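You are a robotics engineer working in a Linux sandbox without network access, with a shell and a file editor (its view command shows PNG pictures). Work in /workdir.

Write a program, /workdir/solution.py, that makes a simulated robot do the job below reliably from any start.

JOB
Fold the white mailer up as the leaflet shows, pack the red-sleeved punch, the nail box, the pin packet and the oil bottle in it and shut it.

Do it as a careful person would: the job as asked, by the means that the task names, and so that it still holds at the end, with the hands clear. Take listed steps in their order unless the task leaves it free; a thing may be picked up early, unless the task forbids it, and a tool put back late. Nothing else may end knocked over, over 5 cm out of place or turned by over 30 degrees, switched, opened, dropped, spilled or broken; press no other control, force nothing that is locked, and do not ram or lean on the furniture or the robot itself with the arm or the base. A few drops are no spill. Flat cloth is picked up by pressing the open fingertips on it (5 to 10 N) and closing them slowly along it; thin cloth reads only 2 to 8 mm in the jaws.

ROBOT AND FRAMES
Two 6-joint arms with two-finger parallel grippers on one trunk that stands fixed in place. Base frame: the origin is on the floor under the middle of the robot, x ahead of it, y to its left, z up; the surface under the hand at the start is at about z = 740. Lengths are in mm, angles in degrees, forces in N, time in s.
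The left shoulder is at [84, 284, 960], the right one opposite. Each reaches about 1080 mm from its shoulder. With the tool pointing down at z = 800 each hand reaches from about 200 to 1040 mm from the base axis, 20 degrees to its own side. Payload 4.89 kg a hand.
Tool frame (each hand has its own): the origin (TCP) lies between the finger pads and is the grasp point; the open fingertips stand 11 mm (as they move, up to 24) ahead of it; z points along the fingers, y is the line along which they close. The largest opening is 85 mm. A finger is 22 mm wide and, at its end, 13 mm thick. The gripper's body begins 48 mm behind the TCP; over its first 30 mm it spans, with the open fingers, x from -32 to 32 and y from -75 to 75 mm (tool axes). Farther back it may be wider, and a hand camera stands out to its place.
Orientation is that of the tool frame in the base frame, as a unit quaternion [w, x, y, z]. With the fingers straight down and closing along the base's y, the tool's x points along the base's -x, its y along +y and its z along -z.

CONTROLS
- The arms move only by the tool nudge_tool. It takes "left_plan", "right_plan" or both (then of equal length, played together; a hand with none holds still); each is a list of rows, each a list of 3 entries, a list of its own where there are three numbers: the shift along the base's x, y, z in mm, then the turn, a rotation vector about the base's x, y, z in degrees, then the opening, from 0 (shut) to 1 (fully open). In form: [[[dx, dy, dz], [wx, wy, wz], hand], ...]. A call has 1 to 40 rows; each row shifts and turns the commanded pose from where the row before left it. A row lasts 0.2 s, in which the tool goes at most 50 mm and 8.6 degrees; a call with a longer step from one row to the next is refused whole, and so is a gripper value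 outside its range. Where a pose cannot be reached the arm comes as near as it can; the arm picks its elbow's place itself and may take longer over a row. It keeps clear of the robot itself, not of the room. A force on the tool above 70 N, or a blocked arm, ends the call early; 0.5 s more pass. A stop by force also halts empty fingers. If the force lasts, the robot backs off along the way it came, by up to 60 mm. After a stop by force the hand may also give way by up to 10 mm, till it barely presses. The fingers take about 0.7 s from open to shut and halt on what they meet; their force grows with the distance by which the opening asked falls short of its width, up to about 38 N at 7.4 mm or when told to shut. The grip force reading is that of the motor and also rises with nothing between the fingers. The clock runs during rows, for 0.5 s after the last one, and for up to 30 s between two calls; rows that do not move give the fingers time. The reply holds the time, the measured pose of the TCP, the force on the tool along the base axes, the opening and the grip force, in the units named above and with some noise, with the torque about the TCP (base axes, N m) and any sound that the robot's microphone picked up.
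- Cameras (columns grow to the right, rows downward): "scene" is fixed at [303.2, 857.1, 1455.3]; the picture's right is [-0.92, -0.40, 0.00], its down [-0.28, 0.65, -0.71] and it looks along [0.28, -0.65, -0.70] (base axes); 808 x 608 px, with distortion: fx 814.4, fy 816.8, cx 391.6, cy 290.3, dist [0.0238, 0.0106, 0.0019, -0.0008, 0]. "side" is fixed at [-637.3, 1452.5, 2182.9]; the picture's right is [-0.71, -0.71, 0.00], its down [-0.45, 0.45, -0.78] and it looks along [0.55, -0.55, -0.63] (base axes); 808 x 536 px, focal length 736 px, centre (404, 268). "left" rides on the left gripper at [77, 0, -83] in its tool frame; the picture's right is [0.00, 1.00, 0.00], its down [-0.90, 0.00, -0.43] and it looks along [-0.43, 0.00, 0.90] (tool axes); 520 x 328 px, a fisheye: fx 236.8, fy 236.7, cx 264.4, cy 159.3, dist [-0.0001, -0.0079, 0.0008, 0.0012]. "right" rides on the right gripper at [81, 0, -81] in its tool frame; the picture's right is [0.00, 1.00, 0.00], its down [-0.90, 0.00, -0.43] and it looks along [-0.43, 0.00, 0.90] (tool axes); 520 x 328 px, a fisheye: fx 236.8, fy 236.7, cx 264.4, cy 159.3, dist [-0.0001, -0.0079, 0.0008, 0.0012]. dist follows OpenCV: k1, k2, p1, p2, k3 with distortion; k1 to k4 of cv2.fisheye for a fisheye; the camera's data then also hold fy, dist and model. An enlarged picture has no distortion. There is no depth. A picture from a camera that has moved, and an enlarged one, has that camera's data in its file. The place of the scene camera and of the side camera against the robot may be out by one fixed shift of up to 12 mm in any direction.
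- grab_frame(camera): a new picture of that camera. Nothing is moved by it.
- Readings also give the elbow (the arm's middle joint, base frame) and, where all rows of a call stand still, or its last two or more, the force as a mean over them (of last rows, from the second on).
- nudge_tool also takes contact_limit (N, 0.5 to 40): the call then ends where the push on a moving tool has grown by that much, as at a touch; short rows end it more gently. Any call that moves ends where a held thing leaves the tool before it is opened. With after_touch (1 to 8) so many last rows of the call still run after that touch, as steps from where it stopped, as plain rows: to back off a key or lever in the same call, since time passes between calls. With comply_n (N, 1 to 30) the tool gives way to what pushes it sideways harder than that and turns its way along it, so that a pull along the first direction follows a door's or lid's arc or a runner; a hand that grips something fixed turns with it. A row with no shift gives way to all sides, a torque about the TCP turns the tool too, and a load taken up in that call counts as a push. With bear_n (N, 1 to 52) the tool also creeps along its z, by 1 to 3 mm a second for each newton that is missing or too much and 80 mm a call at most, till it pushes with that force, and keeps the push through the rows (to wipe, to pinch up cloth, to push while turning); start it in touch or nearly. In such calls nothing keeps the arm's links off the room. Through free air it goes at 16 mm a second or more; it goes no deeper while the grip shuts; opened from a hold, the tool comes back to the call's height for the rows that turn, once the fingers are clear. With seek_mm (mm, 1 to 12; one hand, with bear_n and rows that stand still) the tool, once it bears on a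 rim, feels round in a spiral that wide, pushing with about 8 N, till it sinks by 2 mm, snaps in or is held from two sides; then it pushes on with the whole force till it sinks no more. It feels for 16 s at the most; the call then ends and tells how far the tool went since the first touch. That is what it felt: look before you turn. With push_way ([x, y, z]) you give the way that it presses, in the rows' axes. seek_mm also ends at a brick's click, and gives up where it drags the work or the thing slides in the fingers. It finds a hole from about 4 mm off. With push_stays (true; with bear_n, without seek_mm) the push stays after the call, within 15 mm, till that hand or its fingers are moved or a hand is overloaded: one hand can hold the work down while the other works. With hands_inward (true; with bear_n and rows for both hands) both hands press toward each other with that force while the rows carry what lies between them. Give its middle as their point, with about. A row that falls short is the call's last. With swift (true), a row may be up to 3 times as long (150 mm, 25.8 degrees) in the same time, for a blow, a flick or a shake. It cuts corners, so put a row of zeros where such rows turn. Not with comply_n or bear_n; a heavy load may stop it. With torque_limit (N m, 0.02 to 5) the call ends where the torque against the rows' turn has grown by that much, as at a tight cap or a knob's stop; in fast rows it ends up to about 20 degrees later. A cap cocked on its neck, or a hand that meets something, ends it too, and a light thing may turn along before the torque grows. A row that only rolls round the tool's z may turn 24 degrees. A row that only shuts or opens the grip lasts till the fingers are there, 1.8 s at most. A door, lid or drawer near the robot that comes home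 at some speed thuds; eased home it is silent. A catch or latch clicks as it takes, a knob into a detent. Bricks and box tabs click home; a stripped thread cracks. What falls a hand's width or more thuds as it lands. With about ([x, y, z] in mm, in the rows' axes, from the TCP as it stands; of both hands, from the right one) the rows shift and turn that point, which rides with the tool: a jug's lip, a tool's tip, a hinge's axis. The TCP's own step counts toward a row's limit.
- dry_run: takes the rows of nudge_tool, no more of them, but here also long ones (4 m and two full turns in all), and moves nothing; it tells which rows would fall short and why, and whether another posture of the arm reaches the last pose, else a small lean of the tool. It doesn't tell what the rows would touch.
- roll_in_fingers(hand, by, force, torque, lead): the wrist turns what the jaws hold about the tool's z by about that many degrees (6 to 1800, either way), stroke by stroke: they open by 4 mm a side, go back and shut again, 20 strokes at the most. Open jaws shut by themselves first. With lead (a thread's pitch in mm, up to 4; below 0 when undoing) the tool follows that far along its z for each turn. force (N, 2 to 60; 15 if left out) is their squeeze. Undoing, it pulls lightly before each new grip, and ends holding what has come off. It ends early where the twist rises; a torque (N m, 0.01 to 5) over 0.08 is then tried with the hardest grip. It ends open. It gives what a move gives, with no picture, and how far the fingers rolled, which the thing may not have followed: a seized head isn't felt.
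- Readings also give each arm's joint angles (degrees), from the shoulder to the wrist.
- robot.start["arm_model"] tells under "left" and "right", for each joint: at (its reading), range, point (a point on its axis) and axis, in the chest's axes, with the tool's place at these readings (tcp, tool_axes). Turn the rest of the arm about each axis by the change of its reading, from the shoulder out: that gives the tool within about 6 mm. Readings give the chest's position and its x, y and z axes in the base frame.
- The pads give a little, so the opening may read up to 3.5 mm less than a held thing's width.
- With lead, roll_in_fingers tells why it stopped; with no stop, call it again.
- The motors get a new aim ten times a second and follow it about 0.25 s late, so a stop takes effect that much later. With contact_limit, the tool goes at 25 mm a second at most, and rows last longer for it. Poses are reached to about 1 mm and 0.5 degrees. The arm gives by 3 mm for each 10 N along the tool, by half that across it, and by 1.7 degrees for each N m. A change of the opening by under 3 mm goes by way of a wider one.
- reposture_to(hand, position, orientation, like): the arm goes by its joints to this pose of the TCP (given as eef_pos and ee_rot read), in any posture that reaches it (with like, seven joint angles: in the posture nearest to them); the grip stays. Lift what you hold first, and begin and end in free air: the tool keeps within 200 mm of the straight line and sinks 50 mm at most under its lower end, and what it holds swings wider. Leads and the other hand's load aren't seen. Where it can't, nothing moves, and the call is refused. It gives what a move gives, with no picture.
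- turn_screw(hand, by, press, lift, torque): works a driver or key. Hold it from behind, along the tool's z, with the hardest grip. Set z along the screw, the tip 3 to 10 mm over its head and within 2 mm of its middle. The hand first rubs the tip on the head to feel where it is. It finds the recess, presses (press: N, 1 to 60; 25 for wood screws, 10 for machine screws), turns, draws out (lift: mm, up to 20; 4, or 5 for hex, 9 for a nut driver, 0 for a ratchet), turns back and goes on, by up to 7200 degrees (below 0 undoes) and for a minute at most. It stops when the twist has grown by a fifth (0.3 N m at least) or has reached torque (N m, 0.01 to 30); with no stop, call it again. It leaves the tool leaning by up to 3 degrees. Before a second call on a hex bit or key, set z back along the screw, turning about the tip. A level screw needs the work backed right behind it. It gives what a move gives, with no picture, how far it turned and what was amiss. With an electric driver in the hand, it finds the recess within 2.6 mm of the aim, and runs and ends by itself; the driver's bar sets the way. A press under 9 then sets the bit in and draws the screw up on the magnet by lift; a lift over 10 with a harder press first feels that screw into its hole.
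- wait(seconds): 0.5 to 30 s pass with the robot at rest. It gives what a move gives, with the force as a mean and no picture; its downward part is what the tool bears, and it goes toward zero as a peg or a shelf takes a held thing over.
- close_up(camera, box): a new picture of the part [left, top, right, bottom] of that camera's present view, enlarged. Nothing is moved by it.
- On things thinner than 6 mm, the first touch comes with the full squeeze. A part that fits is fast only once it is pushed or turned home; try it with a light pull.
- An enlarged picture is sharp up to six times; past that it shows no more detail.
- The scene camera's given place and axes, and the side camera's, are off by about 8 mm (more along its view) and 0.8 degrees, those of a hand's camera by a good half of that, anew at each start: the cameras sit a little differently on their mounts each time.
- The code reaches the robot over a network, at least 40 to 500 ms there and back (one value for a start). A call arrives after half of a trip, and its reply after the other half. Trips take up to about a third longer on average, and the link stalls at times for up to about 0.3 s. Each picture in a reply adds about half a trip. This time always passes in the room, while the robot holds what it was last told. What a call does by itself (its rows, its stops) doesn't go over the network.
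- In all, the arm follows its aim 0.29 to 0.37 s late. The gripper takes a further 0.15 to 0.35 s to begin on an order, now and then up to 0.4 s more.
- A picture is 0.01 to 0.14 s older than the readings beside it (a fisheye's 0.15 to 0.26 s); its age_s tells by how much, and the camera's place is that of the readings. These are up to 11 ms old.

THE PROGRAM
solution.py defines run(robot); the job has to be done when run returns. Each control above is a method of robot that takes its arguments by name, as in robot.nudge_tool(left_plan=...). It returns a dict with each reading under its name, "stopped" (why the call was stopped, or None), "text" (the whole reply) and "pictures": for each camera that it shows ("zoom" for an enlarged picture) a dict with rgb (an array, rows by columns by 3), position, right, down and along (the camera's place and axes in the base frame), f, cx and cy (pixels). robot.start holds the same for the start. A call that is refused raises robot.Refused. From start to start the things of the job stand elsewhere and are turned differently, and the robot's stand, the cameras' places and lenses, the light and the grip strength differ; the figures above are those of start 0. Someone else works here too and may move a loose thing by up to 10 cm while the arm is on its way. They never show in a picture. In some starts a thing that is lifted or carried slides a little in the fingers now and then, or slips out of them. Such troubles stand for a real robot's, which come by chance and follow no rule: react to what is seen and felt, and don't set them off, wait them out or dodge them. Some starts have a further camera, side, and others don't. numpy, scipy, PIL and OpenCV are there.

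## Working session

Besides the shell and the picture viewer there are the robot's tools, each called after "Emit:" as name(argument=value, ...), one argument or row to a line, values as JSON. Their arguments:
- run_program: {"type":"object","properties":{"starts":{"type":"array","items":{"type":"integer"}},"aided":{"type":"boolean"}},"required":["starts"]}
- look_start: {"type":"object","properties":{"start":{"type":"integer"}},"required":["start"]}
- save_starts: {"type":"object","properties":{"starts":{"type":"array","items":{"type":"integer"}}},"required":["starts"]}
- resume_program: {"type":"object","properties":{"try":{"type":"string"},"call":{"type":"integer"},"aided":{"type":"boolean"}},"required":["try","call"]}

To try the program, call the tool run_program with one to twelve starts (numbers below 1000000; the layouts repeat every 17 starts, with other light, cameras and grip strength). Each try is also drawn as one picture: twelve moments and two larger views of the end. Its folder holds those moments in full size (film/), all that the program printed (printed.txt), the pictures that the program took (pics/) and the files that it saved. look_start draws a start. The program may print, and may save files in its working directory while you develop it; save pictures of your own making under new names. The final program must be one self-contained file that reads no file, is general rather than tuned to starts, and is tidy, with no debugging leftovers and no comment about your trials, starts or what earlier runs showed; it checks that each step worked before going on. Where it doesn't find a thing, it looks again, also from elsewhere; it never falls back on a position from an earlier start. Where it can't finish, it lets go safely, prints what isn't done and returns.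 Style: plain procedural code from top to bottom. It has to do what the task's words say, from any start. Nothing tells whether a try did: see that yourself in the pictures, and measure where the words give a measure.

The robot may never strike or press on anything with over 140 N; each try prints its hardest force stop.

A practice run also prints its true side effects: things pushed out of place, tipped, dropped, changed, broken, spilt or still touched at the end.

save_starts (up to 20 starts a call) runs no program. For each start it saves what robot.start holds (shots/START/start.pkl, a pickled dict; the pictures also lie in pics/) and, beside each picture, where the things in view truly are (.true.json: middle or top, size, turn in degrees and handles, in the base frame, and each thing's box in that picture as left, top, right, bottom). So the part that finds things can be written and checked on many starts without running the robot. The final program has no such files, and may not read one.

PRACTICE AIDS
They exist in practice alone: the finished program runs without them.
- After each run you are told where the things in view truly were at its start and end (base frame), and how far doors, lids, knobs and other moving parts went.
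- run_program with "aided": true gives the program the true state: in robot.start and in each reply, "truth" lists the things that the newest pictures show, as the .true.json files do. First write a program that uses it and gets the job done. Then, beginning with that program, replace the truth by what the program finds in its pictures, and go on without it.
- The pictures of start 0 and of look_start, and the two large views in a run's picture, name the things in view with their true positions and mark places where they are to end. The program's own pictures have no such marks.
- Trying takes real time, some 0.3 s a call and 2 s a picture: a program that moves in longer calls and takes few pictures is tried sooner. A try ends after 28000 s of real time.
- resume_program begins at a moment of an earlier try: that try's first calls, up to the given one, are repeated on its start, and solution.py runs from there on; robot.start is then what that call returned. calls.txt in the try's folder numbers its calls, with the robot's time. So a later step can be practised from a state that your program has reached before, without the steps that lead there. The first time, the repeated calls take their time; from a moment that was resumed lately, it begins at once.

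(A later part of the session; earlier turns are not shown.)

View /workdir/v/packed116.png

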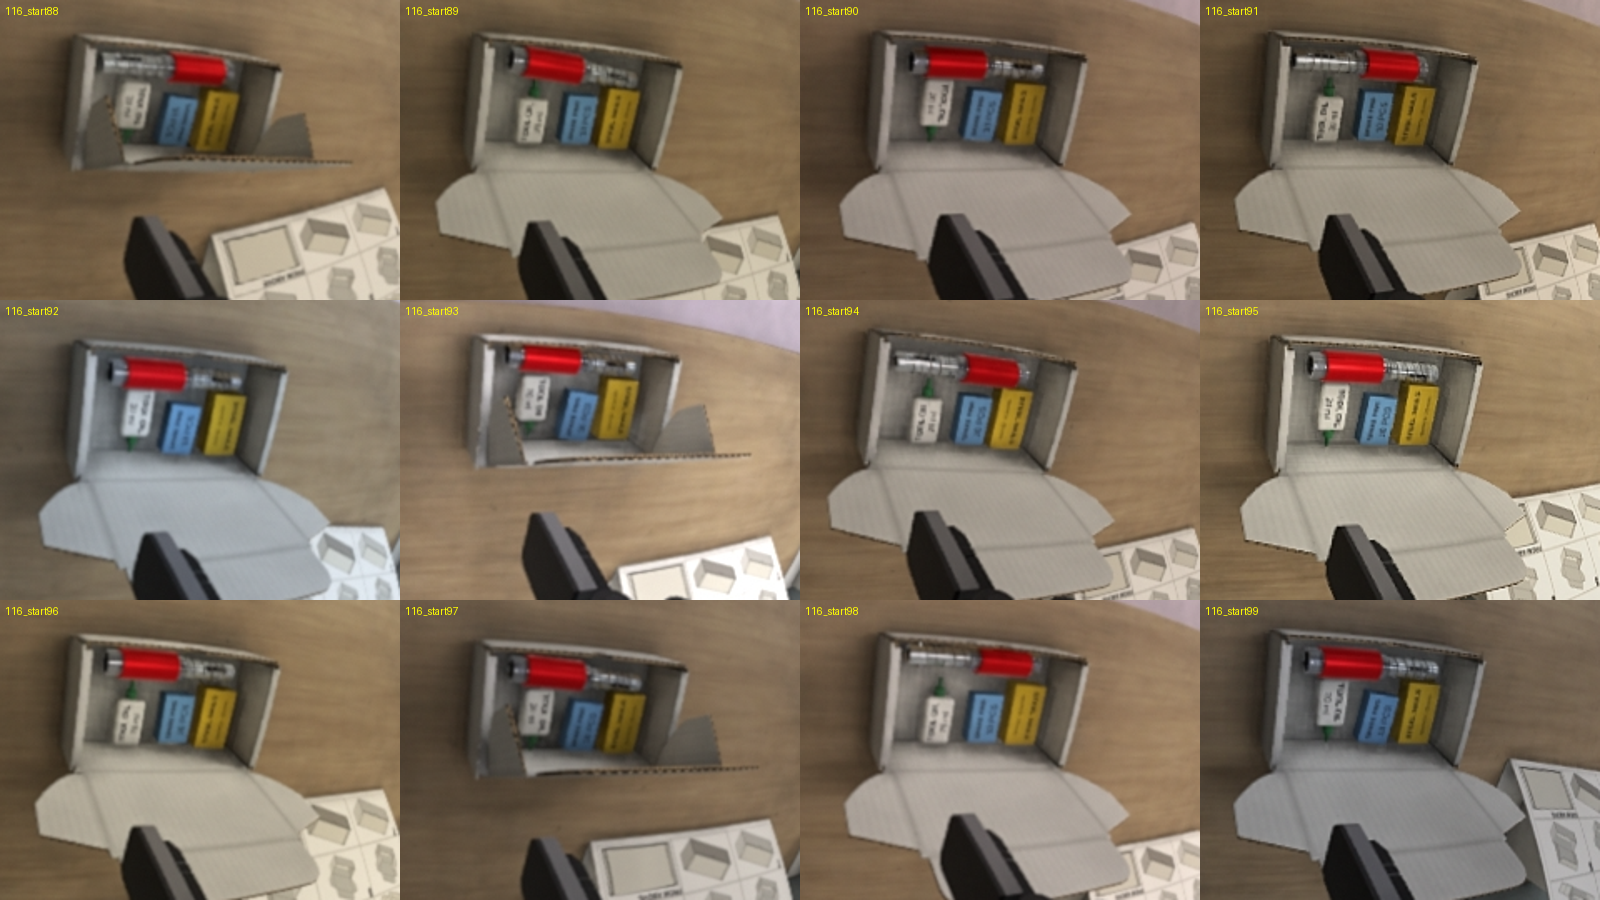

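View /workdir/v/ends116.png

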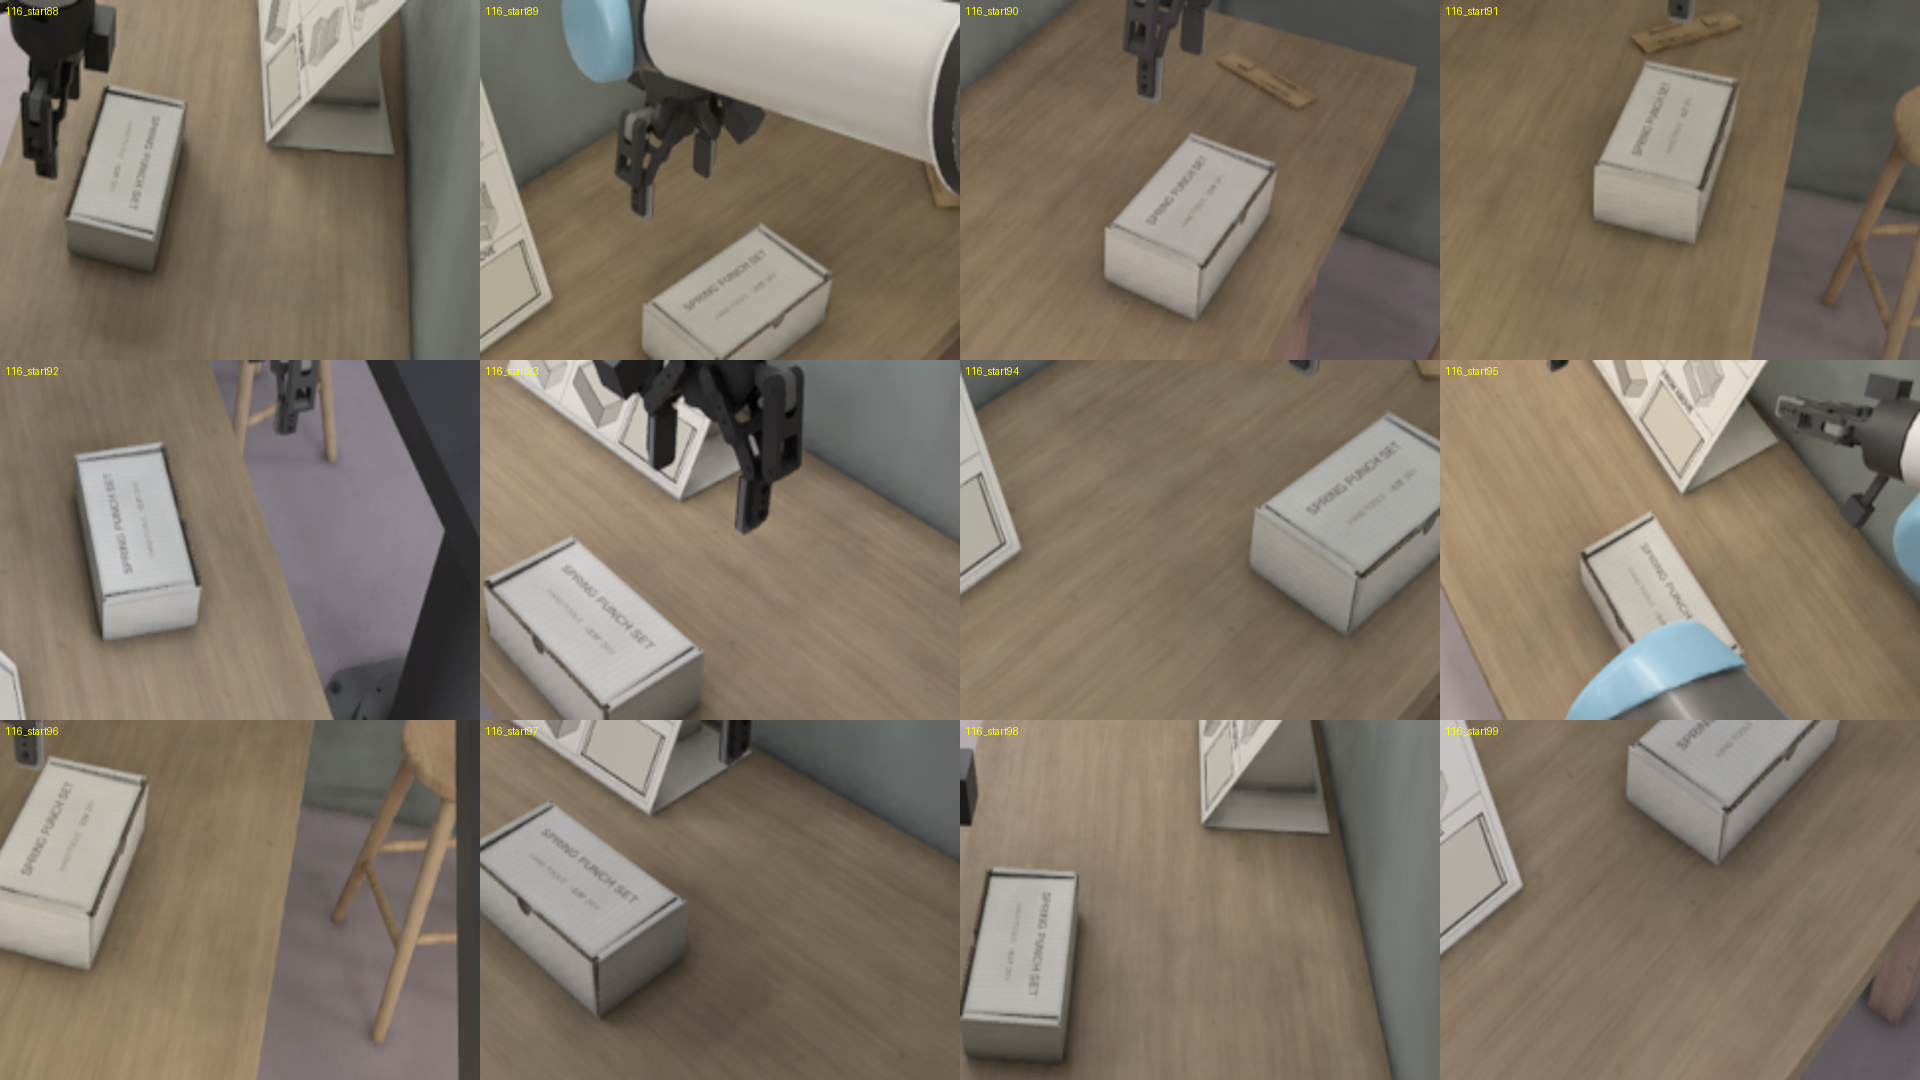

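Emit:
run_program(
  starts=[100,101,102,103,104,105,106,109,112,113,117,121],
)

```text
start 100: the program ran to its end; ended at 1205 s after 428 calls; force stops 0; side effects: none; picture: runs/117_start100/film.png
truly, at the start (base frame, mm): white mailer middle [673.0, -43.0, 743.0], turned -116.0 degrees; red-sleeved punch middle [755.0, -332.0, 762.0], turned 172.0 degrees; white mailer inside top [676.0, -45.0, 745.0], turned -116.0 degrees; nail box middle [452.0, 122.0, 751.0], turned -111.0 degrees; pin packet middle [527.0, 29.0, 749.0], turned 101.0 degrees; oil bottle middle [641.0, 225.0, 749.0], turned 1.0 degrees; leaflet middle [861.0, 334.0, 873.0], turned -89.0 degrees; white mailer left inner wall middle [764.0, 141.0, 744.0], turned to 0.8 degrees (shut 90.0, open 0.0); white mailer right back ear middle [693.0, -200.0, 745.0], turned to -0.0 degrees (shut 90.0, open 0.0); white mailer right wall top middle [596.0, -198.0, 743.0], turned to -0.1 degrees (shut 90.0, open 0.0); white mailer right inner wall middle [581.0, -228.0, 743.0], turned to -0.0 degrees (shut 90.0, open 0.0); white mailer right outer wall middle [611.0, -168.0, 743.0], turned to 0.0 degrees (shut 90.0, open 0.0); white mailer left front ear middle [652.0, 113.0, 742.0], turned to 0.3 degrees (shut 90.0, open 0.0); white mailer left wall top middle [750.0, 112.0, 743.0], turned to -0.0 degrees (shut 90.0, open 0.0); white mailer left outer wall middle [735.0, 81.0, 743.0], turned to -0.0 degrees (shut 90.0, open 0.0); white mailer right lid wing middle [779.0, -230.0, 744.0], turned to -0.0 degrees (shut 90.0, open 0.0)
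truly, at the end (base frame, mm): white mailer middle [591.0, -24.0, 741.0], turned -91.0 degrees; red-sleeved punch middle [554.0, -29.0, 759.0], turned -91.0 degrees; white mailer inside top [595.0, -24.0, 743.0], turned -91.0 degrees; nail box middle [608.0, 40.0, 754.0], turned -1.0 degrees; pin packet middle [615.0, -10.0, 752.0], turned 175.0 degrees; oil bottle middle [603.0, -65.0, 752.0], turned -1.0 degrees; white mailer back wall middle [649.0, -26.0, 772.0], turned to 91.3 degrees (shut 90.0, open 0.0); white mailer left back ear middle [625.0, 80.0, 770.0], turned to 89.5 degrees (shut 90.0, open 0.0); white mailer lid middle [591.0, -24.0, 800.0], turned to 91.0 degrees (shut 90.0, open 0.0); white mailer left wall top middle [593.0, 81.0, 802.0], turned to 93.8 degrees (shut 90.0, open 0.0); white mailer left lid wing middle [593.0, 73.0, 778.0], turned to 89.0 degrees (shut 90.0, open 0.0); white mailer left inner wall middle [593.0, 77.0, 772.0], turned to 85.6 degrees (shut 90.0, open 0.0); white mailer left outer wall middle [593.0, 84.0, 772.0], turned to 89.6 degrees (shut 90.0, open 0.0); white mailer right wall top middle [588.0, -129.0, 802.0], turned to 94.5 degrees (shut 90.0, open 0.0); white mailer right inner wall middle [588.0, -126.0, 772.0], turned to 85.5 degrees (shut 90.0, open 0.0); white mailer left front ear middle [558.0, 82.0, 773.0], turned to 89.5 degrees (shut 90.0, open 0.0)
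truly, parts that move: white mailer left inner wall turns from 90 (shut) to 0 (open) degrees: 0.8 at the start, 0.8 to 0.8 on the way, 0.8 at the end; white mailer right back ear turns from 90 (shut) to 0 (open) degrees: -0 at the start, -0 to -0 on the way, -0 at the end; white mailer right wall top turns from 90 (shut) to 0 (open) degrees: -0.1 at the start, -0.1 to -0.1 on the way, -0.1 at the end; white mailer right inner wall turns from 90 (shut) to 0 (open) degrees: -0 at the start, -0 to -0 on the way, -0 at the end; white mailer right outer wall turns from 90 (shut) to 0 (open) degrees: 0 at the start, 0 to 0 on the way, 0 at the end; white mailer left front ear turns from 90 (shut) to 0 (open) degrees: 0.3 at the start, 0.3 to 0.3 on the way, 0.3 at the end; white mailer left wall top turns from 90 (shut) to 0 (open) degrees: -0 at the start, -0 to -0 on the way, -0 at the end; white mailer left outer wall turns from 90 (shut) to 0 (open) degrees: -0 at the start, -0 to -0 on the way, -0 at the end
push_leaflet_off: the right hand lost its hold
The mailer is folded, packed and shut.

start 101: the program ran to its end; ended at 965 s after 297 calls; force stops 0; side effects: none; picture: runs/117_start101/film.png
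truly, at the start (base frame, mm): white mailer middle [506.0, -86.0, 741.0], turned -67.0 degrees; red-sleeved punch middle [573.0, -408.0, 762.0], turned -114.0 degrees; white mailer inside top [509.0, -84.0, 743.0], turned -67.0 degrees; nail box middle [398.0, 194.0, 751.0], turned -166.0 degrees; pin packet middle [508.0, 255.0, 749.0], turned 179.0 degrees; oil bottle middle [634.0, 204.0, 749.0], turned -35.0 degrees; leaflet middle [839.0, 350.0, 873.0], turned -90.0 degrees; white mailer right inner wall middle [585.0, -276.0, 741.0], turned to 0.0 degrees (shut 90.0, open 0.0); white mailer right wall top middle [572.0, -245.0, 741.0], turned to 0.0 degrees (shut 90.0, open 0.0); white mailer right outer wall middle [559.0, -214.0, 741.0], turned to 0.0 degrees (shut 90.0, open 0.0); white mailer right back ear middle [637.0, -173.0, 741.0], turned to 0.0 degrees (shut 90.0, open 0.0); white mailer right front ear middle [474.0, -241.0, 741.0], turned to -0.0 degrees (shut 90.0, open 0.0); punch rest middle [574.0, -408.0, 745.0], turned -114.0 degrees; white mailer right lid wing middle [716.0, -128.0, 741.0], turned to 0.0 degrees (shut 90.0, open 0.0); white mailer back wall middle [588.0, -51.0, 741.0], turned to -0.0 degrees (shut 90.0, open 0.0); white mailer left lid wing middle [624.0, 93.0, 741.0], turned to 0.0 degrees (shut 90.0, open 0.0)
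truly, at the end (base frame, mm): white mailer middle [594.0, 8.0, 741.0], turned -90.0 degrees; red-sleeved punch middle [554.0, 2.0, 758.0], turned -90.0 degrees; white mailer inside top [598.0, 8.0, 743.0], turned -90.0 degrees; nail box middle [607.0, 72.0, 754.0], turned -1.0 degrees; pin packet middle [612.0, 22.0, 752.0], turned 177.0 degrees; oil bottle middle [608.0, -33.0, 752.0], turned -1.0 degrees; white mailer left wall top middle [595.0, 113.0, 803.0], turned to 89.4 degrees (shut 90.0, open 0.0); white mailer right wall top middle [593.0, -97.0, 802.0], turned to 91.9 degrees (shut 90.0, open 0.0); white mailer left front ear middle [559.0, 113.0, 773.0], turned to 89.5 degrees (shut 90.0, open 0.0); white mailer right front ear middle [557.0, -97.0, 773.0], turned to 89.5 degrees (shut 90.0, open 0.0); white mailer left lid wing middle [595.0, 105.0, 778.0], turned to 89.0 degrees (shut 90.0, open 0.0); white mailer right lid wing middle [593.0, -90.0, 778.0], turned to 89.0 degrees (shut 90.0, open 0.0); white mailer left outer wall middle [595.0, 116.0, 772.0], turned to 89.5 degrees (shut 90.0, open 0.0); white mailer right outer wall middle [593.0, -101.0, 772.0], turned to 89.5 degrees (shut 90.0, open 0.0); white mailer left inner wall middle [595.0, 109.0, 773.0], turned to 90.0 degrees (shut 90.0, open 0.0); white mailer right inner wall middle [593.0, -94.0, 772.0], turned to 87.5 degrees (shut 90.0, open 0.0)
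truly, parts that move: white mailer right inner wall turns from 90 (shut) to 0 (open) degrees: 0 at the start, 0 to 0 on the way, -0 at the end; white mailer right wall top turns from 90 (shut) to 0 (open) degrees: 0 at the start, 0 to 0 on the way, 0 at the end; white mailer right outer wall turns from 90 (shut) to 0 (open) degrees: 0 at the start, 0 to 0 on the way, 0 at the end; white mailer right back ear turns from 90 (shut) to 0 (open) degrees: 0 at the start, 0 to 0 on the way, 0 at the end; white mailer right front ear turns from 90 (shut) to 0 (open) degrees: -0 at the start, -0 to -0 on the way, 0 at the end; white mailer right lid wing turns from 90 (shut) to 0 (open) degrees: 0 at the start, 0 to 0 on the way, 0 at the end; white mailer back wall turns from 90 (shut) to 0 (open) degrees: -0 at the start, -0 to -0 on the way, 0 at the end; white mailer left lid wing turns from 90 (shut) to 0 (open) degrees: 0 at the start, 0 to 0 on the way, 0 at the end
shift_thing: the left hand missed the nail box
fetch: the left hand lost its hold
The mailer is folded, packed and shut.

start 102: the program ran to its end; ended at 860 s after 279 calls; force stops 0; side effects: none; picture: runs/117_start102/film.png
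truly, at the start (base frame, mm): white mailer middle [538.0, 71.0, 741.0], turned -113.0 degrees; red-sleeved punch middle [611.0, -285.0, 762.0], turned 160.0 degrees; white mailer inside top [542.0, 69.0, 743.0], turned -113.0 degrees; nail box middle [792.0, 189.0, 751.0], turned 33.0 degrees; pin packet middle [483.0, 318.0, 749.0], turned -45.0 degrees; oil bottle middle [539.0, 434.0, 749.0], turned -44.0 degrees; leaflet middle [796.0, 475.0, 873.0], turned -84.0 degrees; white mailer left inner wall middle [618.0, 261.0, 741.0], turned to 0.0 degrees (shut 90.0, open 0.0); white mailer right lid wing middle [656.0, -109.0, 741.0], turned to 0.0 degrees (shut 90.0, open 0.0); white mailer left wall top middle [605.0, 230.0, 741.0], turned to 0.0 degrees (shut 90.0, open 0.0); white mailer right back ear middle [568.0, -84.0, 741.0], turned to 0.0 degrees (shut 90.0, open 0.0); white mailer left outer wall middle [592.0, 199.0, 741.0], turned to -0.0 degrees (shut 90.0, open 0.0); punch rest middle [610.0, -286.0, 745.0], turned 160.0 degrees; white mailer lid middle [702.0, 2.0, 741.0], turned to -0.0 degrees (shut 90.0, open 0.0); white mailer left back ear middle [670.0, 158.0, 741.0], turned to 0.0 degrees (shut 90.0, open 0.0); white mailer tuck flap middle [779.0, -31.0, 741.0], turned to -0.0 degrees (shut 90.0, open 0.0)
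truly, at the end (base frame, mm): white mailer middle [594.0, 27.0, 741.0], turned -92.0 degrees; red-sleeved punch middle [554.0, 21.0, 758.0], turned -92.0 degrees; white mailer inside top [598.0, 27.0, 743.0], turned -92.0 degrees; nail box middle [611.0, 90.0, 754.0], turned -3.0 degrees; pin packet middle [615.0, 40.0, 752.0], turned -5.0 degrees; oil bottle middle [606.0, -15.0, 752.0], turned -2.0 degrees; white mailer right wall top middle [589.0, -78.0, 802.0], turned to 94.9 degrees (shut 90.0, open 0.0); white mailer left wall top middle [598.0, 132.0, 802.0], turned to 93.6 degrees (shut 90.0, open 0.0); white mailer right lid wing middle [590.0, -71.0, 778.0], turned to 88.0 degrees (shut 90.0, open 0.0); white mailer left front ear middle [563.0, 133.0, 773.0], turned to 89.5 degrees (shut 90.0, open 0.0); white mailer right front ear middle [554.0, -77.0, 773.0], turned to 89.5 degrees (shut 90.0, open 0.0); white mailer right outer wall middle [589.0, -82.0, 772.0], turned to 89.6 degrees (shut 90.0, open 0.0); white mailer left lid wing middle [598.0, 124.0, 778.0], turned to 89.0 degrees (shut 90.0, open 0.0); white mailer left outer wall middle [599.0, 135.0, 772.0], turned to 89.6 degrees (shut 90.0, open 0.0); white mailer right inner wall middle [590.0, -75.0, 772.0], turned to 85.4 degrees (shut 90.0, open 0.0); white mailer left inner wall middle [598.0, 128.0, 772.0], turned to 85.7 degrees (shut 90.0, open 0.0)
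truly, parts that move: white mailer left inner wall turns from 90 (shut) to 0 (open) degrees: 0 at the start, 0 to 0 on the way, 0 at the end; white mailer right lid wing turns from 90 (shut) to 0 (open) degrees: 0 at the start, 0 to 0 on the way, 0 at the end; white mailer left wall top turns from 90 (shut) to 0 (open) degrees: 0 at the start, 0 to 0 on the way, 0 at the end; white mailer right back ear turns from 90 (shut) to 0 (open) degrees: 0 at the start, 0 to 0 on the way, 0 at the end; white mailer left outer wall turns from 90 (shut) to 0 (open) degrees: -0 at the start, -0 to -0 on the way, -0 at the end; white mailer lid turns from 90 (shut) to 0 (open) degrees: -0 at the start, -0 to -0 on the way, -0 at the end; white mailer left back ear turns from 90 (shut) to 0 (open) degrees: 0 at the start, 0 to 0 on the way, 0 at the end; white mailer tuck flap turns from 90 (shut) to 0 (open) degrees: -0 at the start, -0 to -0 on the way, -0 at the end
The mailer is folded, packed and shut.

start 103: the program ran to its end; ended at 929 s after 330 calls; force stops 0; side effects: none; picture: runs/117_start103/film.png
truly, at the start (base frame, mm): white mailer middle [602.0, 94.0, 746.0], turned -121.0 degrees; red-sleeved punch middle [618.0, -274.0, 762.0], turned -29.0 degrees; white mailer inside top [606.0, 92.0, 748.0], turned -121.0 degrees; nail box middle [431.0, 204.0, 751.0], turned 145.0 degrees; pin packet middle [575.0, 490.0, 749.0], turned -137.0 degrees; oil bottle middle [489.0, 351.0, 749.0], turned 92.0 degrees; white mailer left front ear middle [594.0, 251.0, 742.0], turned to 0.3 degrees (shut 90.0, open 0.0); leaflet middle [780.0, 513.0, 873.0], turned -92.0 degrees; white mailer left inner wall middle [708.0, 271.0, 746.0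], turned to 1.5 degrees (shut 90.0, open 0.0); white mailer left wall top middle [691.0, 242.0, 746.0], turned to 0.8 degrees (shut 90.0, open 0.0); white mailer right back ear middle [611.0, -64.0, 750.0], turned to -0.0 degrees (shut 90.0, open 0.0); white mailer right outer wall middle [531.0, -26.0, 746.0], turned to -0.7 degrees (shut 90.0, open 0.0); white mailer right wall top middle [514.0, -55.0, 745.0], turned to 0.1 degrees (shut 90.0, open 0.0); white mailer left outer wall middle [674.0, 213.0, 746.0], turned to -0.8 degrees (shut 90.0, open 0.0); white mailer right inner wall middle [497.0, -83.0, 745.0], turned to 0.2 degrees (shut 90.0, open 0.0); white mailer right front ear middle [460.0, 26.0, 742.0], turned to 0.5 degrees (shut 90.0, open 0.0)
truly, at the end (base frame, mm): white mailer middle [596.0, 30.0, 741.0], turned -91.0 degrees; red-sleeved punch middle [558.0, 35.0, 759.0], turned 89.0 degrees; white mailer inside top [600.0, 30.0, 743.0], turned -91.0 degrees; nail box middle [611.0, 94.0, 754.0], turned 179.0 degrees; pin packet middle [617.0, 45.0, 752.0], turned 179.0 degrees; oil bottle middle [612.0, -11.0, 752.0], turned 179.0 degrees; white mailer right wall top middle [595.0, -75.0, 802.0], turned to 92.8 degrees (shut 90.0, open 0.0); white mailer right front ear middle [559.0, -75.0, 773.0], turned to 89.5 degrees (shut 90.0, open 0.0); white mailer right lid wing middle [595.0, -68.0, 778.0], turned to 89.0 degrees (shut 90.0, open 0.0); white mailer right outer wall middle [595.0, -79.0, 772.0], turned to 89.6 degrees (shut 90.0, open 0.0); white mailer right inner wall middle [595.0, -72.0, 772.0], turned to 86.5 degrees (shut 90.0, open 0.0); white mailer right back ear middle [627.0, -76.0, 770.0], turned to 89.5 degrees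 (shut 90.0, open 0.0); white mailer lid middle [597.0, 30.0, 800.0], turned to 91.0 degrees (shut 90.0, open 0.0); punch rest middle [619.0, -274.0, 745.0], turned -29.0 degrees; white mailer front wall middle [535.0, 31.0, 772.0], turned to 84.9 degrees (shut 90.0, open 0.0); white mailer tuck flap middle [540.0, 31.0, 771.0], turned to 88.4 degrees (shut 90.0, open 0.0)
truly, parts that move: white mailer left front ear turns from 90 (shut) to 0 (open) degrees: 0.3 at the start, 0.3 to 0.3 on the way, 0.3 at the end; white mailer left inner wall turns from 90 (shut) to 0 (open) degrees: 1.5 at the start, 1.5 to 1.5 on the way, 1.5 at the end; white mailer left wall top turns from 90 (shut) to 0 (open) degrees: 0.8 at the start, 0.8 to 0.8 on the way, 0.8 at the end; white mailer right back ear turns from 90 (shut) to 0 (open) degrees: -0 at the start, -0 to -0 on the way, -0 at the end; white mailer right outer wall turns from 90 (shut) to 0 (open) degrees: -0.7 at the start, -0.7 to -0.7 on the way, -0.7 at the end; white mailer right wall top turns from 90 (shut) to 0 (open) degrees: 0.1 at the start, 0.1 to 0.1 on the way, 0.1 at the end; white mailer left outer wall turns from 90 (shut) to 0 (open) degrees: -0.8 at the start, -0.8 to -0.8 on the way, -0.8 at the end; white mailer right inner wall turns from 90 (shut) to 0 (open) degrees: 0.2 at the start, 0.2 to 0.2 on the way, 0.2 at the end
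fetch: the left hand missed the pin packet
The mailer is folded, packed and shut.

start 104: the program ran to its end; ended at 965 s after 289 calls; force stops 0; side effects: none; picture: runs/117_start104/film.png
truly, at the start (base frame, mm): white mailer middle [568.0, -81.0, 741.0], turned -38.0 degrees; red-sleeved punch middle [537.0, -304.0, 762.0], turned -52.0 degrees; white mailer inside top [571.0, -78.0, 743.0], turned -38.0 degrees; nail box middle [597.0, 319.0, 751.0], turned 25.0 degrees; pin packet middle [578.0, 204.0, 749.0], turned -97.0 degrees; oil bottle middle [486.0, 246.0, 749.0], turned -30.0 degrees; white mailer left lid wing middle [584.0, 133.0, 741.0], turned to 0.0 degrees (shut 90.0, open 0.0); white mailer left back ear middle [519.0, 69.0, 741.0], turned to 0.0 degrees (shut 90.0, open 0.0); white mailer tuck flap middle [729.0, 126.0, 741.0], turned to -0.0 degrees (shut 90.0, open 0.0); white mailer lid middle [677.0, 59.0, 741.0], turned to -0.0 degrees (shut 90.0, open 0.0); white mailer right front ear middle [618.0, -231.0, 741.0], turned to -0.0 degrees (shut 90.0, open 0.0); white mailer left inner wall middle [406.0, 46.0, 741.0], turned to 0.0 degrees (shut 90.0, open 0.0); white mailer left wall top middle [432.0, 25.0, 741.0], turned to 0.0 degrees (shut 90.0, open 0.0); white mailer right outer wall middle [678.0, -166.0, 741.0], turned to -0.0 degrees (shut 90.0, open 0.0); white mailer left outer wall middle [459.0, 5.0, 741.0], turned to -0.0 degrees (shut 90.0, open 0.0); white mailer back wall middle [624.0, -10.0, 741.0], turned to -0.0 degrees (shut 90.0, open 0.0)
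truly, at the end (base frame, mm): white mailer middle [597.0, 26.0, 741.0], turned -91.0 degrees; red-sleeved punch middle [559.0, 26.0, 758.0], turned 88.0 degrees; white mailer inside top [601.0, 26.0, 743.0], turned -91.0 degrees; nail box middle [613.0, 92.0, 754.0], turned -1.0 degrees; pin packet middle [620.0, 40.0, 752.0], turned -5.0 degrees; oil bottle middle [611.0, -14.0, 752.0], turned 0.0 degrees; white mailer left wall top middle [598.0, 132.0, 802.0], turned to 93.7 degrees (shut 90.0, open 0.0); white mailer right wall top middle [596.0, -79.0, 802.0], turned to 94.8 degrees (shut 90.0, open 0.0); white mailer left front ear middle [563.0, 132.0, 773.0], turned to 89.5 degrees (shut 90.0, open 0.0); white mailer left lid wing middle [598.0, 124.0, 778.0], turned to 89.0 degrees (shut 90.0, open 0.0); white mailer right front ear middle [561.0, -78.0, 773.0], turned to 89.5 degrees (shut 90.0, open 0.0); white mailer left outer wall middle [598.0, 135.0, 772.0], turned to 89.6 degrees (shut 90.0, open 0.0); white mailer right lid wing middle [597.0, -71.0, 778.0], turned to 88.0 degrees (shut 90.0, open 0.0); white mailer right outer wall middle [596.0, -82.0, 772.0], turned to 89.6 degrees (shut 90.0, open 0.0); white mailer left inner wall middle [598.0, 128.0, 772.0], turned to 85.7 degrees (shut 90.0, open 0.0); white mailer right inner wall middle [596.0, -75.0, 772.0], turned to 85.4 degrees (shut 90.0, open 0.0)
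truly, parts that move: white mailer left lid wing turns from 90 (shut) to 0 (open) degrees: 0 at the start, 0 to 0 on the way, 0 at the end; white mailer left back ear turns from 90 (shut) to 0 (open) degrees: 0 at the start, 0 to 0 on the way, 0 at the end; white mailer tuck flap turns from 90 (shut) to 0 (open) degrees: -0 at the start, -0 to -0 on the way, -0 at the end; white mailer lid turns from 90 (shut) to 0 (open) degrees: -0 at the start, -0 to -0 on the way, -0 at the end; white mailer right front ear turns from 90 (shut) to 0 (open) degrees: -0 at the start, -0 to -0 on the way, -0 at the end; white mailer left inner wall turns from 90 (shut) to 0 (open) degrees: 0 at the start, 0 to 0 on the way, -0 at the end; white mailer left wall top turns from 90 (shut) to 0 (open) degrees: 0 at the start, 0 to 0 on the way, -0 at the end; white mailer right outer wall turns from 90 (shut) to 0 (open) degrees: -0 at the start, -0 to -0 on the way, -0 at the end
The mailer is folded, packed and shut.

start 105: the program ran to its end; ended at 821 s after 266 calls; force stops 0; side effects: none; picture: runs/117_start105/film.png
truly, at the start (base frame, mm): white mailer middle [609.0, -106.0, 741.0], turned 57.0 degrees; red-sleeved punch middle [500.0, -408.0, 762.0], turned 121.0 degrees; white mailer inside top [606.0, -104.0, 743.0], turned 57.0 degrees; nail box middle [612.0, 369.0, 751.0], turned -141.0 degrees; pin packet middle [507.0, 263.0, 749.0], turned -53.0 degrees; oil bottle middle [622.0, 265.0, 749.0], turned -92.0 degrees; leaflet middle [855.0, 369.0, 873.0], turned -82.0 degrees; white mailer front wall middle [684.0, -154.0, 741.0], turned to 0.0 degrees (shut 90.0, open 0.0); white mailer left front ear middle [612.0, -264.0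, 741.0], turned to -0.0 degrees (shut 90.0, open 0.0); white mailer left outer wall middle [534.0, -223.0, 741.0], turned to -0.0 degrees (shut 90.0, open 0.0); white mailer right inner wall middle [721.0, 67.0, 741.0], turned to 0.0 degrees (shut 90.0, open 0.0); white mailer left wall top middle [516.0, -251.0, 741.0], turned to 0.0 degrees (shut 90.0, open 0.0); white mailer right front ear middle [754.0, -43.0, 741.0], turned to -0.0 degrees (shut 90.0, open 0.0); white mailer back wall middle [534.0, -57.0, 741.0], turned to -0.0 degrees (shut 90.0, open 0.0); white mailer right wall top middle [703.0, 39.0, 741.0], turned to 0.0 degrees (shut 90.0, open 0.0); white mailer left inner wall middle [498.0, -279.0, 741.0], turned to 0.0 degrees (shut 90.0, open 0.0)
truly, at the end (base frame, mm): white mailer middle [596.0, 30.0, 741.0], turned -96.0 degrees; red-sleeved punch middle [560.0, 27.0, 759.0], turned -94.0 degrees; white mailer inside top [600.0, 30.0, 743.0], turned -96.0 degrees; nail box middle [624.0, 92.0, 754.0], turned 174.0 degrees; pin packet middle [620.0, 42.0, 752.0], turned -6.0 degrees; oil bottle middle [612.0, -13.0, 752.0], turned 174.0 degrees; white mailer right wall top middle [585.0, -75.0, 802.0], turned to 93.6 degrees (shut 90.0, open 0.0); white mailer left wall top middle [607.0, 135.0, 802.0], turned to 93.4 degrees (shut 90.0, open 0.0); white mailer left front ear middle [572.0, 138.0, 773.0], turned to 89.5 degrees (shut 90.0, open 0.0); white mailer right lid wing middle [587.0, -67.0, 778.0], turned to 89.0 degrees (shut 90.0, open 0.0); white mailer right outer wall middle [585.0, -78.0, 772.0], turned to 89.6 degrees (shut 90.0, open 0.0); white mailer right front ear middle [550.0, -71.0, 773.0], turned to 89.5 degrees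 (shut 90.0, open 0.0); white mailer left lid wing middle [607.0, 127.0, 778.0], turned to 89.0 degrees (shut 90.0, open 0.0); white mailer left outer wall middle [608.0, 138.0, 772.0], turned to 89.6 degrees (shut 90.0, open 0.0); white mailer right inner wall middle [586.0, -71.0, 772.0], turned to 85.7 degrees (shut 90.0, open 0.0); white mailer left inner wall middle [607.0, 131.0, 772.0], turned to 85.9 degrees (shut 90.0, open 0.0)
truly, parts that move: white mailer front wall turns from 90 (shut) to 0 (open) degrees: 0 at the start, 0 to 0 on the way, 0 at the end; white mailer left front ear turns from 90 (shut) to 0 (open) degrees: -0 at the start, -0 to -0 on the way, -0 at the end; white mailer left outer wall turns from 90 (shut) to 0 (open) degrees: -0 at the start, -0 to -0 on the way, -0 at the end; white mailer right inner wall turns from 90 (shut) to 0 (open) degrees: 0 at the start, 0 to 0 on the way, 0 at the end; white mailer left wall top turns from 90 (shut) to 0 (open) degrees: 0 at the start, 0 to 0 on the way, 0 at the end; white mailer right front ear turns from 90 (shut) to 0 (open) degrees: -0 at the start, -0 to -0 on the way, -0 at the end; white mailer back wall turns from 90 (shut) to 0 (open) degrees: -0 at the start, -0 to -0 on the way, 0 at the end; white mailer right wall top turns from 90 (shut) to 0 (open) degrees: 0 at the start, 0 to 0 on the way, 0 at the end
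The mailer is folded, packed and shut.

start 106: the program ran to its end; ended at 1007 s after 302 calls; force stops 0; side effects: none; picture: runs/117_start106/film.png
truly, at the start (base frame, mm): white mailer middle [575.0, -139.0, 741.0], turned -86.0 degrees; red-sleeved punch middle [576.0, -459.0, 762.0], turned -48.0 degrees; white mailer inside top [579.0, -139.0, 743.0], turned -86.0 degrees; nail box middle [560.0, 330.0, 751.0], turned -100.0 degrees; pin packet middle [723.0, 122.0, 749.0], turned 125.0 degrees; oil bottle middle [718.0, 273.0, 749.0], turned 101.0 degrees; white mailer right outer wall middle [586.0, -278.0, 741.0], turned to -0.0 degrees (shut 90.0, open 0.0); white mailer right front ear middle [497.0, -277.0, 741.0], turned to -0.0 degrees (shut 90.0, open 0.0); white mailer right wall top middle [589.0, -312.0, 741.0], turned to 0.0 degrees (shut 90.0, open 0.0); white mailer right inner wall middle [591.0, -345.0, 741.0], turned to 0.0 degrees (shut 90.0, open 0.0); white mailer right back ear middle [673.0, -263.0, 741.0], turned to 0.0 degrees (shut 90.0, open 0.0); white mailer front wall middle [486.0, -146.0, 741.0], turned to 0.0 degrees (shut 90.0, open 0.0); white mailer back wall middle [665.0, -132.0, 741.0], turned to -0.0 degrees (shut 90.0, open 0.0); punch rest middle [577.0, -458.0, 745.0], turned -48.0 degrees; white mailer left inner wall middle [559.0, 66.0, 741.0], turned to 0.0 degrees (shut 90.0, open 0.0); white mailer right lid wing middle [762.0, -245.0, 741.0], turned to 0.0 degrees (shut 90.0, open 0.0)
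truly, at the end (base frame, mm): white mailer middle [588.0, 19.0, 741.0], turned -93.0 degrees; red-sleeved punch middle [552.0, 24.0, 759.0], turned 86.0 degrees; white mailer inside top [592.0, 19.0, 743.0], turned -93.0 degrees; nail box middle [607.0, 85.0, 754.0], turned 177.0 degrees; pin packet middle [608.0, 35.0, 752.0], turned 177.0 degrees; oil bottle middle [603.0, -22.0, 752.0], turned 177.0 degrees; white mailer left wall top middle [594.0, 124.0, 802.0], turned to 93.7 degrees (shut 90.0, open 0.0); white mailer right wall top middle [583.0, -86.0, 802.0], turned to 93.7 degrees (shut 90.0, open 0.0); white mailer left front ear middle [559.0, 126.0, 773.0], turned to 89.5 degrees (shut 90.0, open 0.0); white mailer left lid wing middle [594.0, 117.0, 778.0], turned to 89.0 degrees (shut 90.0, open 0.0); white mailer right lid wing middle [583.0, -78.0, 778.0], turned to 89.0 degrees (shut 90.0, open 0.0); white mailer right front ear middle [547.0, -84.0, 773.0], turned to 89.5 degrees (shut 90.0, open 0.0); white mailer left outer wall middle [594.0, 128.0, 772.0], turned to 89.6 degrees (shut 90.0, open 0.0); white mailer right outer wall middle [583.0, -89.0, 772.0], turned to 89.6 degrees (shut 90.0, open 0.0); white mailer left inner wall middle [594.0, 121.0, 772.0], turned to 85.7 degrees (shut 90.0, open 0.0); white mailer right inner wall middle [583.0, -82.0, 772.0], turned to 85.6 degrees (shut 90.0, open 0.0)
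truly, parts that move: white mailer right outer wall turns from 90 (shut) to 0 (open) degrees: -0 at the start, -0 to -0 on the way, -0 at the end; white mailer right front ear turns from 90 (shut) to 0 (open) degrees: -0 at the start, -0 to -0 on the way, 0 at the end; white mailer right wall top turns from 90 (shut) to 0 (open) degrees: 0 at the start, 0 to 0 on the way, -0 at the end; white mailer right inner wall turns from 90 (shut) to 0 (open) degrees: 0 at the start, 0 to 0 on the way, 0 at the end; white mailer right back ear turns from 90 (shut) to 0 (open) degrees: 0 at the start, 0 to 0 on the way, 0 at the end; white mailer front wall turns from 90 (shut) to 0 (open) degrees: 0 at the start, 0 to 0 on the way, 0 at the end; white mailer back wall turns from 90 (shut) to 0 (open) degrees: -0 at the start, -0 to -0 on the way, 0 at the end; white mailer left inner wall turns from 90 (shut) to 0 (open) degrees: 0 at the start, 0 to 0 on the way, 0 at the end
shift_thing: the left hand lost its hold
bring_blank: the left hand lost its hold
fetch: the left hand lost its hold
The mailer is folded, packed and shut.

start 109: the program ran to its end; ended at 1119 s after 342 calls; force stops 0; side effects: none; picture: runs/117_start109/film.png
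truly, at the start (base frame, mm): white mailer middle [716.0, -136.0, 750.0], turned -27.0 degrees; red-sleeved punch middle [681.0, -409.0, 762.0], turned -45.0 degrees; white mailer inside top [717.0, -133.0, 751.0], turned -27.0 degrees; nail box middle [522.0, 158.0, 751.0], turned 0.0 degrees; pin packet middle [633.0, 157.0, 749.0], turned -138.0 degrees; oil bottle middle [448.0, 82.0, 749.0], turned 87.0 degrees; white mailer front wall middle [675.0, -216.0, 750.0], turned to 0.0 degrees (shut 90.0, open 0.0); punch rest middle [682.0, -408.0, 745.0], turned -45.0 degrees; white mailer left lid wing middle [689.0, 77.0, 742.0], turned to 3.5 degrees (shut 90.0, open 0.0); white mailer right front ear middle [793.0, -274.0, 759.0], turned to -0.0 degrees (shut 90.0, open 0.0); white mailer left front ear middle [559.0, -156.0, 742.0], turned to 2.7 degrees (shut 90.0, open 0.0); white mailer left back ear middle [638.0, 1.0, 742.0], turned to 3.1 degrees (shut 90.0, open 0.0); white mailer left inner wall middle [532.0, -44.0, 742.0], turned to 0.3 degrees (shut 90.0, open 0.0); white mailer left wall top middle [561.0, -59.0, 742.0], turned to 0.4 degrees (shut 90.0, open 0.0); white mailer right outer wall middle [839.0, -199.0, 758.0], turned to -1.3 degrees (shut 90.0, open 0.0); white mailer left outer wall middle [592.0, -74.0, 742.0], turned to 3.2 degrees (shut 90.0, open 0.0)
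truly, at the end (base frame, mm): white mailer middle [593.0, 28.0, 741.0], turned -91.0 degrees; red-sleeved punch middle [554.0, 26.0, 759.0], turned 89.0 degrees; white mailer inside top [597.0, 28.0, 743.0], turned -91.0 degrees; nail box middle [611.0, 94.0, 754.0], turned -1.0 degrees; pin packet middle [618.0, 43.0, 752.0], turned 174.0 degrees; oil bottle middle [609.0, -13.0, 752.0], turned -1.0 degrees; white mailer back wall middle [651.0, 26.0, 772.0], turned to 91.3 degrees (shut 90.0, open 0.0); white mailer lid middle [593.0, 28.0, 800.0], turned to 91.0 degrees (shut 90.0, open 0.0); white mailer left back ear middle [627.0, 132.0, 770.0], turned to 89.5 degrees (shut 90.0, open 0.0); white mailer left wall top middle [595.0, 133.0, 802.0], turned to 93.0 degrees (shut 90.0, open 0.0); white mailer right back ear middle [622.0, -78.0, 770.0], turned to 89.5 degrees (shut 90.0, open 0.0); white mailer left lid wing middle [595.0, 125.0, 778.0], turned to 89.0 degrees (shut 90.0, open 0.0); white mailer right wall top middle [590.0, -77.0, 802.0], turned to 92.5 degrees (shut 90.0, open 0.0); white mailer left inner wall middle [595.0, 129.0, 772.0], turned to 86.3 degrees (shut 90.0, open 0.0); white mailer left outer wall middle [595.0, 136.0, 772.0], turned to 89.6 degrees (shut 90.0, open 0.0); white mailer right lid wing middle [590.0, -70.0, 778.0], turned to 89.0 degrees (shut 90.0, open 0.0)
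truly, parts that move: white mailer front wall turns from 90 (shut) to 0 (open) degrees: 0 at the start, 0 to 0 on the way, 0 at the end; white mailer left lid wing turns from 90 (shut) to 0 (open) degrees: 3.5 at the start, 3.5 to 3.5 on the way, 3.5 at the end; white mailer right front ear turns from 90 (shut) to 0 (open) degrees: -0 at the start, -0 to -0 on the way, -0 at the end; white mailer left front ear turns from 90 (shut) to 0 (open) degrees: 2.7 at the start, 2.7 to 2.7 on the way, 2.7 at the end; white mailer left back ear turns from 90 (shut) to 0 (open) degrees: 3.1 at the start, 3.1 to 3.1 on the way, 3.1 at the end; white mailer left inner wall turns from 90 (shut) to 0 (open) degrees: 0.3 at the start, 0.3 to 0.3 on the way, 0.3 at the end; white mailer left wall top turns from 90 (shut) to 0 (open) degrees: 0.4 at the start, 0.4 to 0.4 on the way, 0.4 at the end; white mailer right outer wall turns from 90 (shut) to 0 (open) degrees: -1.3 at the start, -1.3 to -1.3 on the way, -1.3 at the end
fetch: the left hand missed the nail box
The mailer is folded, packed and shut.

start 112: the program ran to its end; ended at 1034 s after 369 calls; force stops 0; side effects: none; picture: runs/117_start112/film.png
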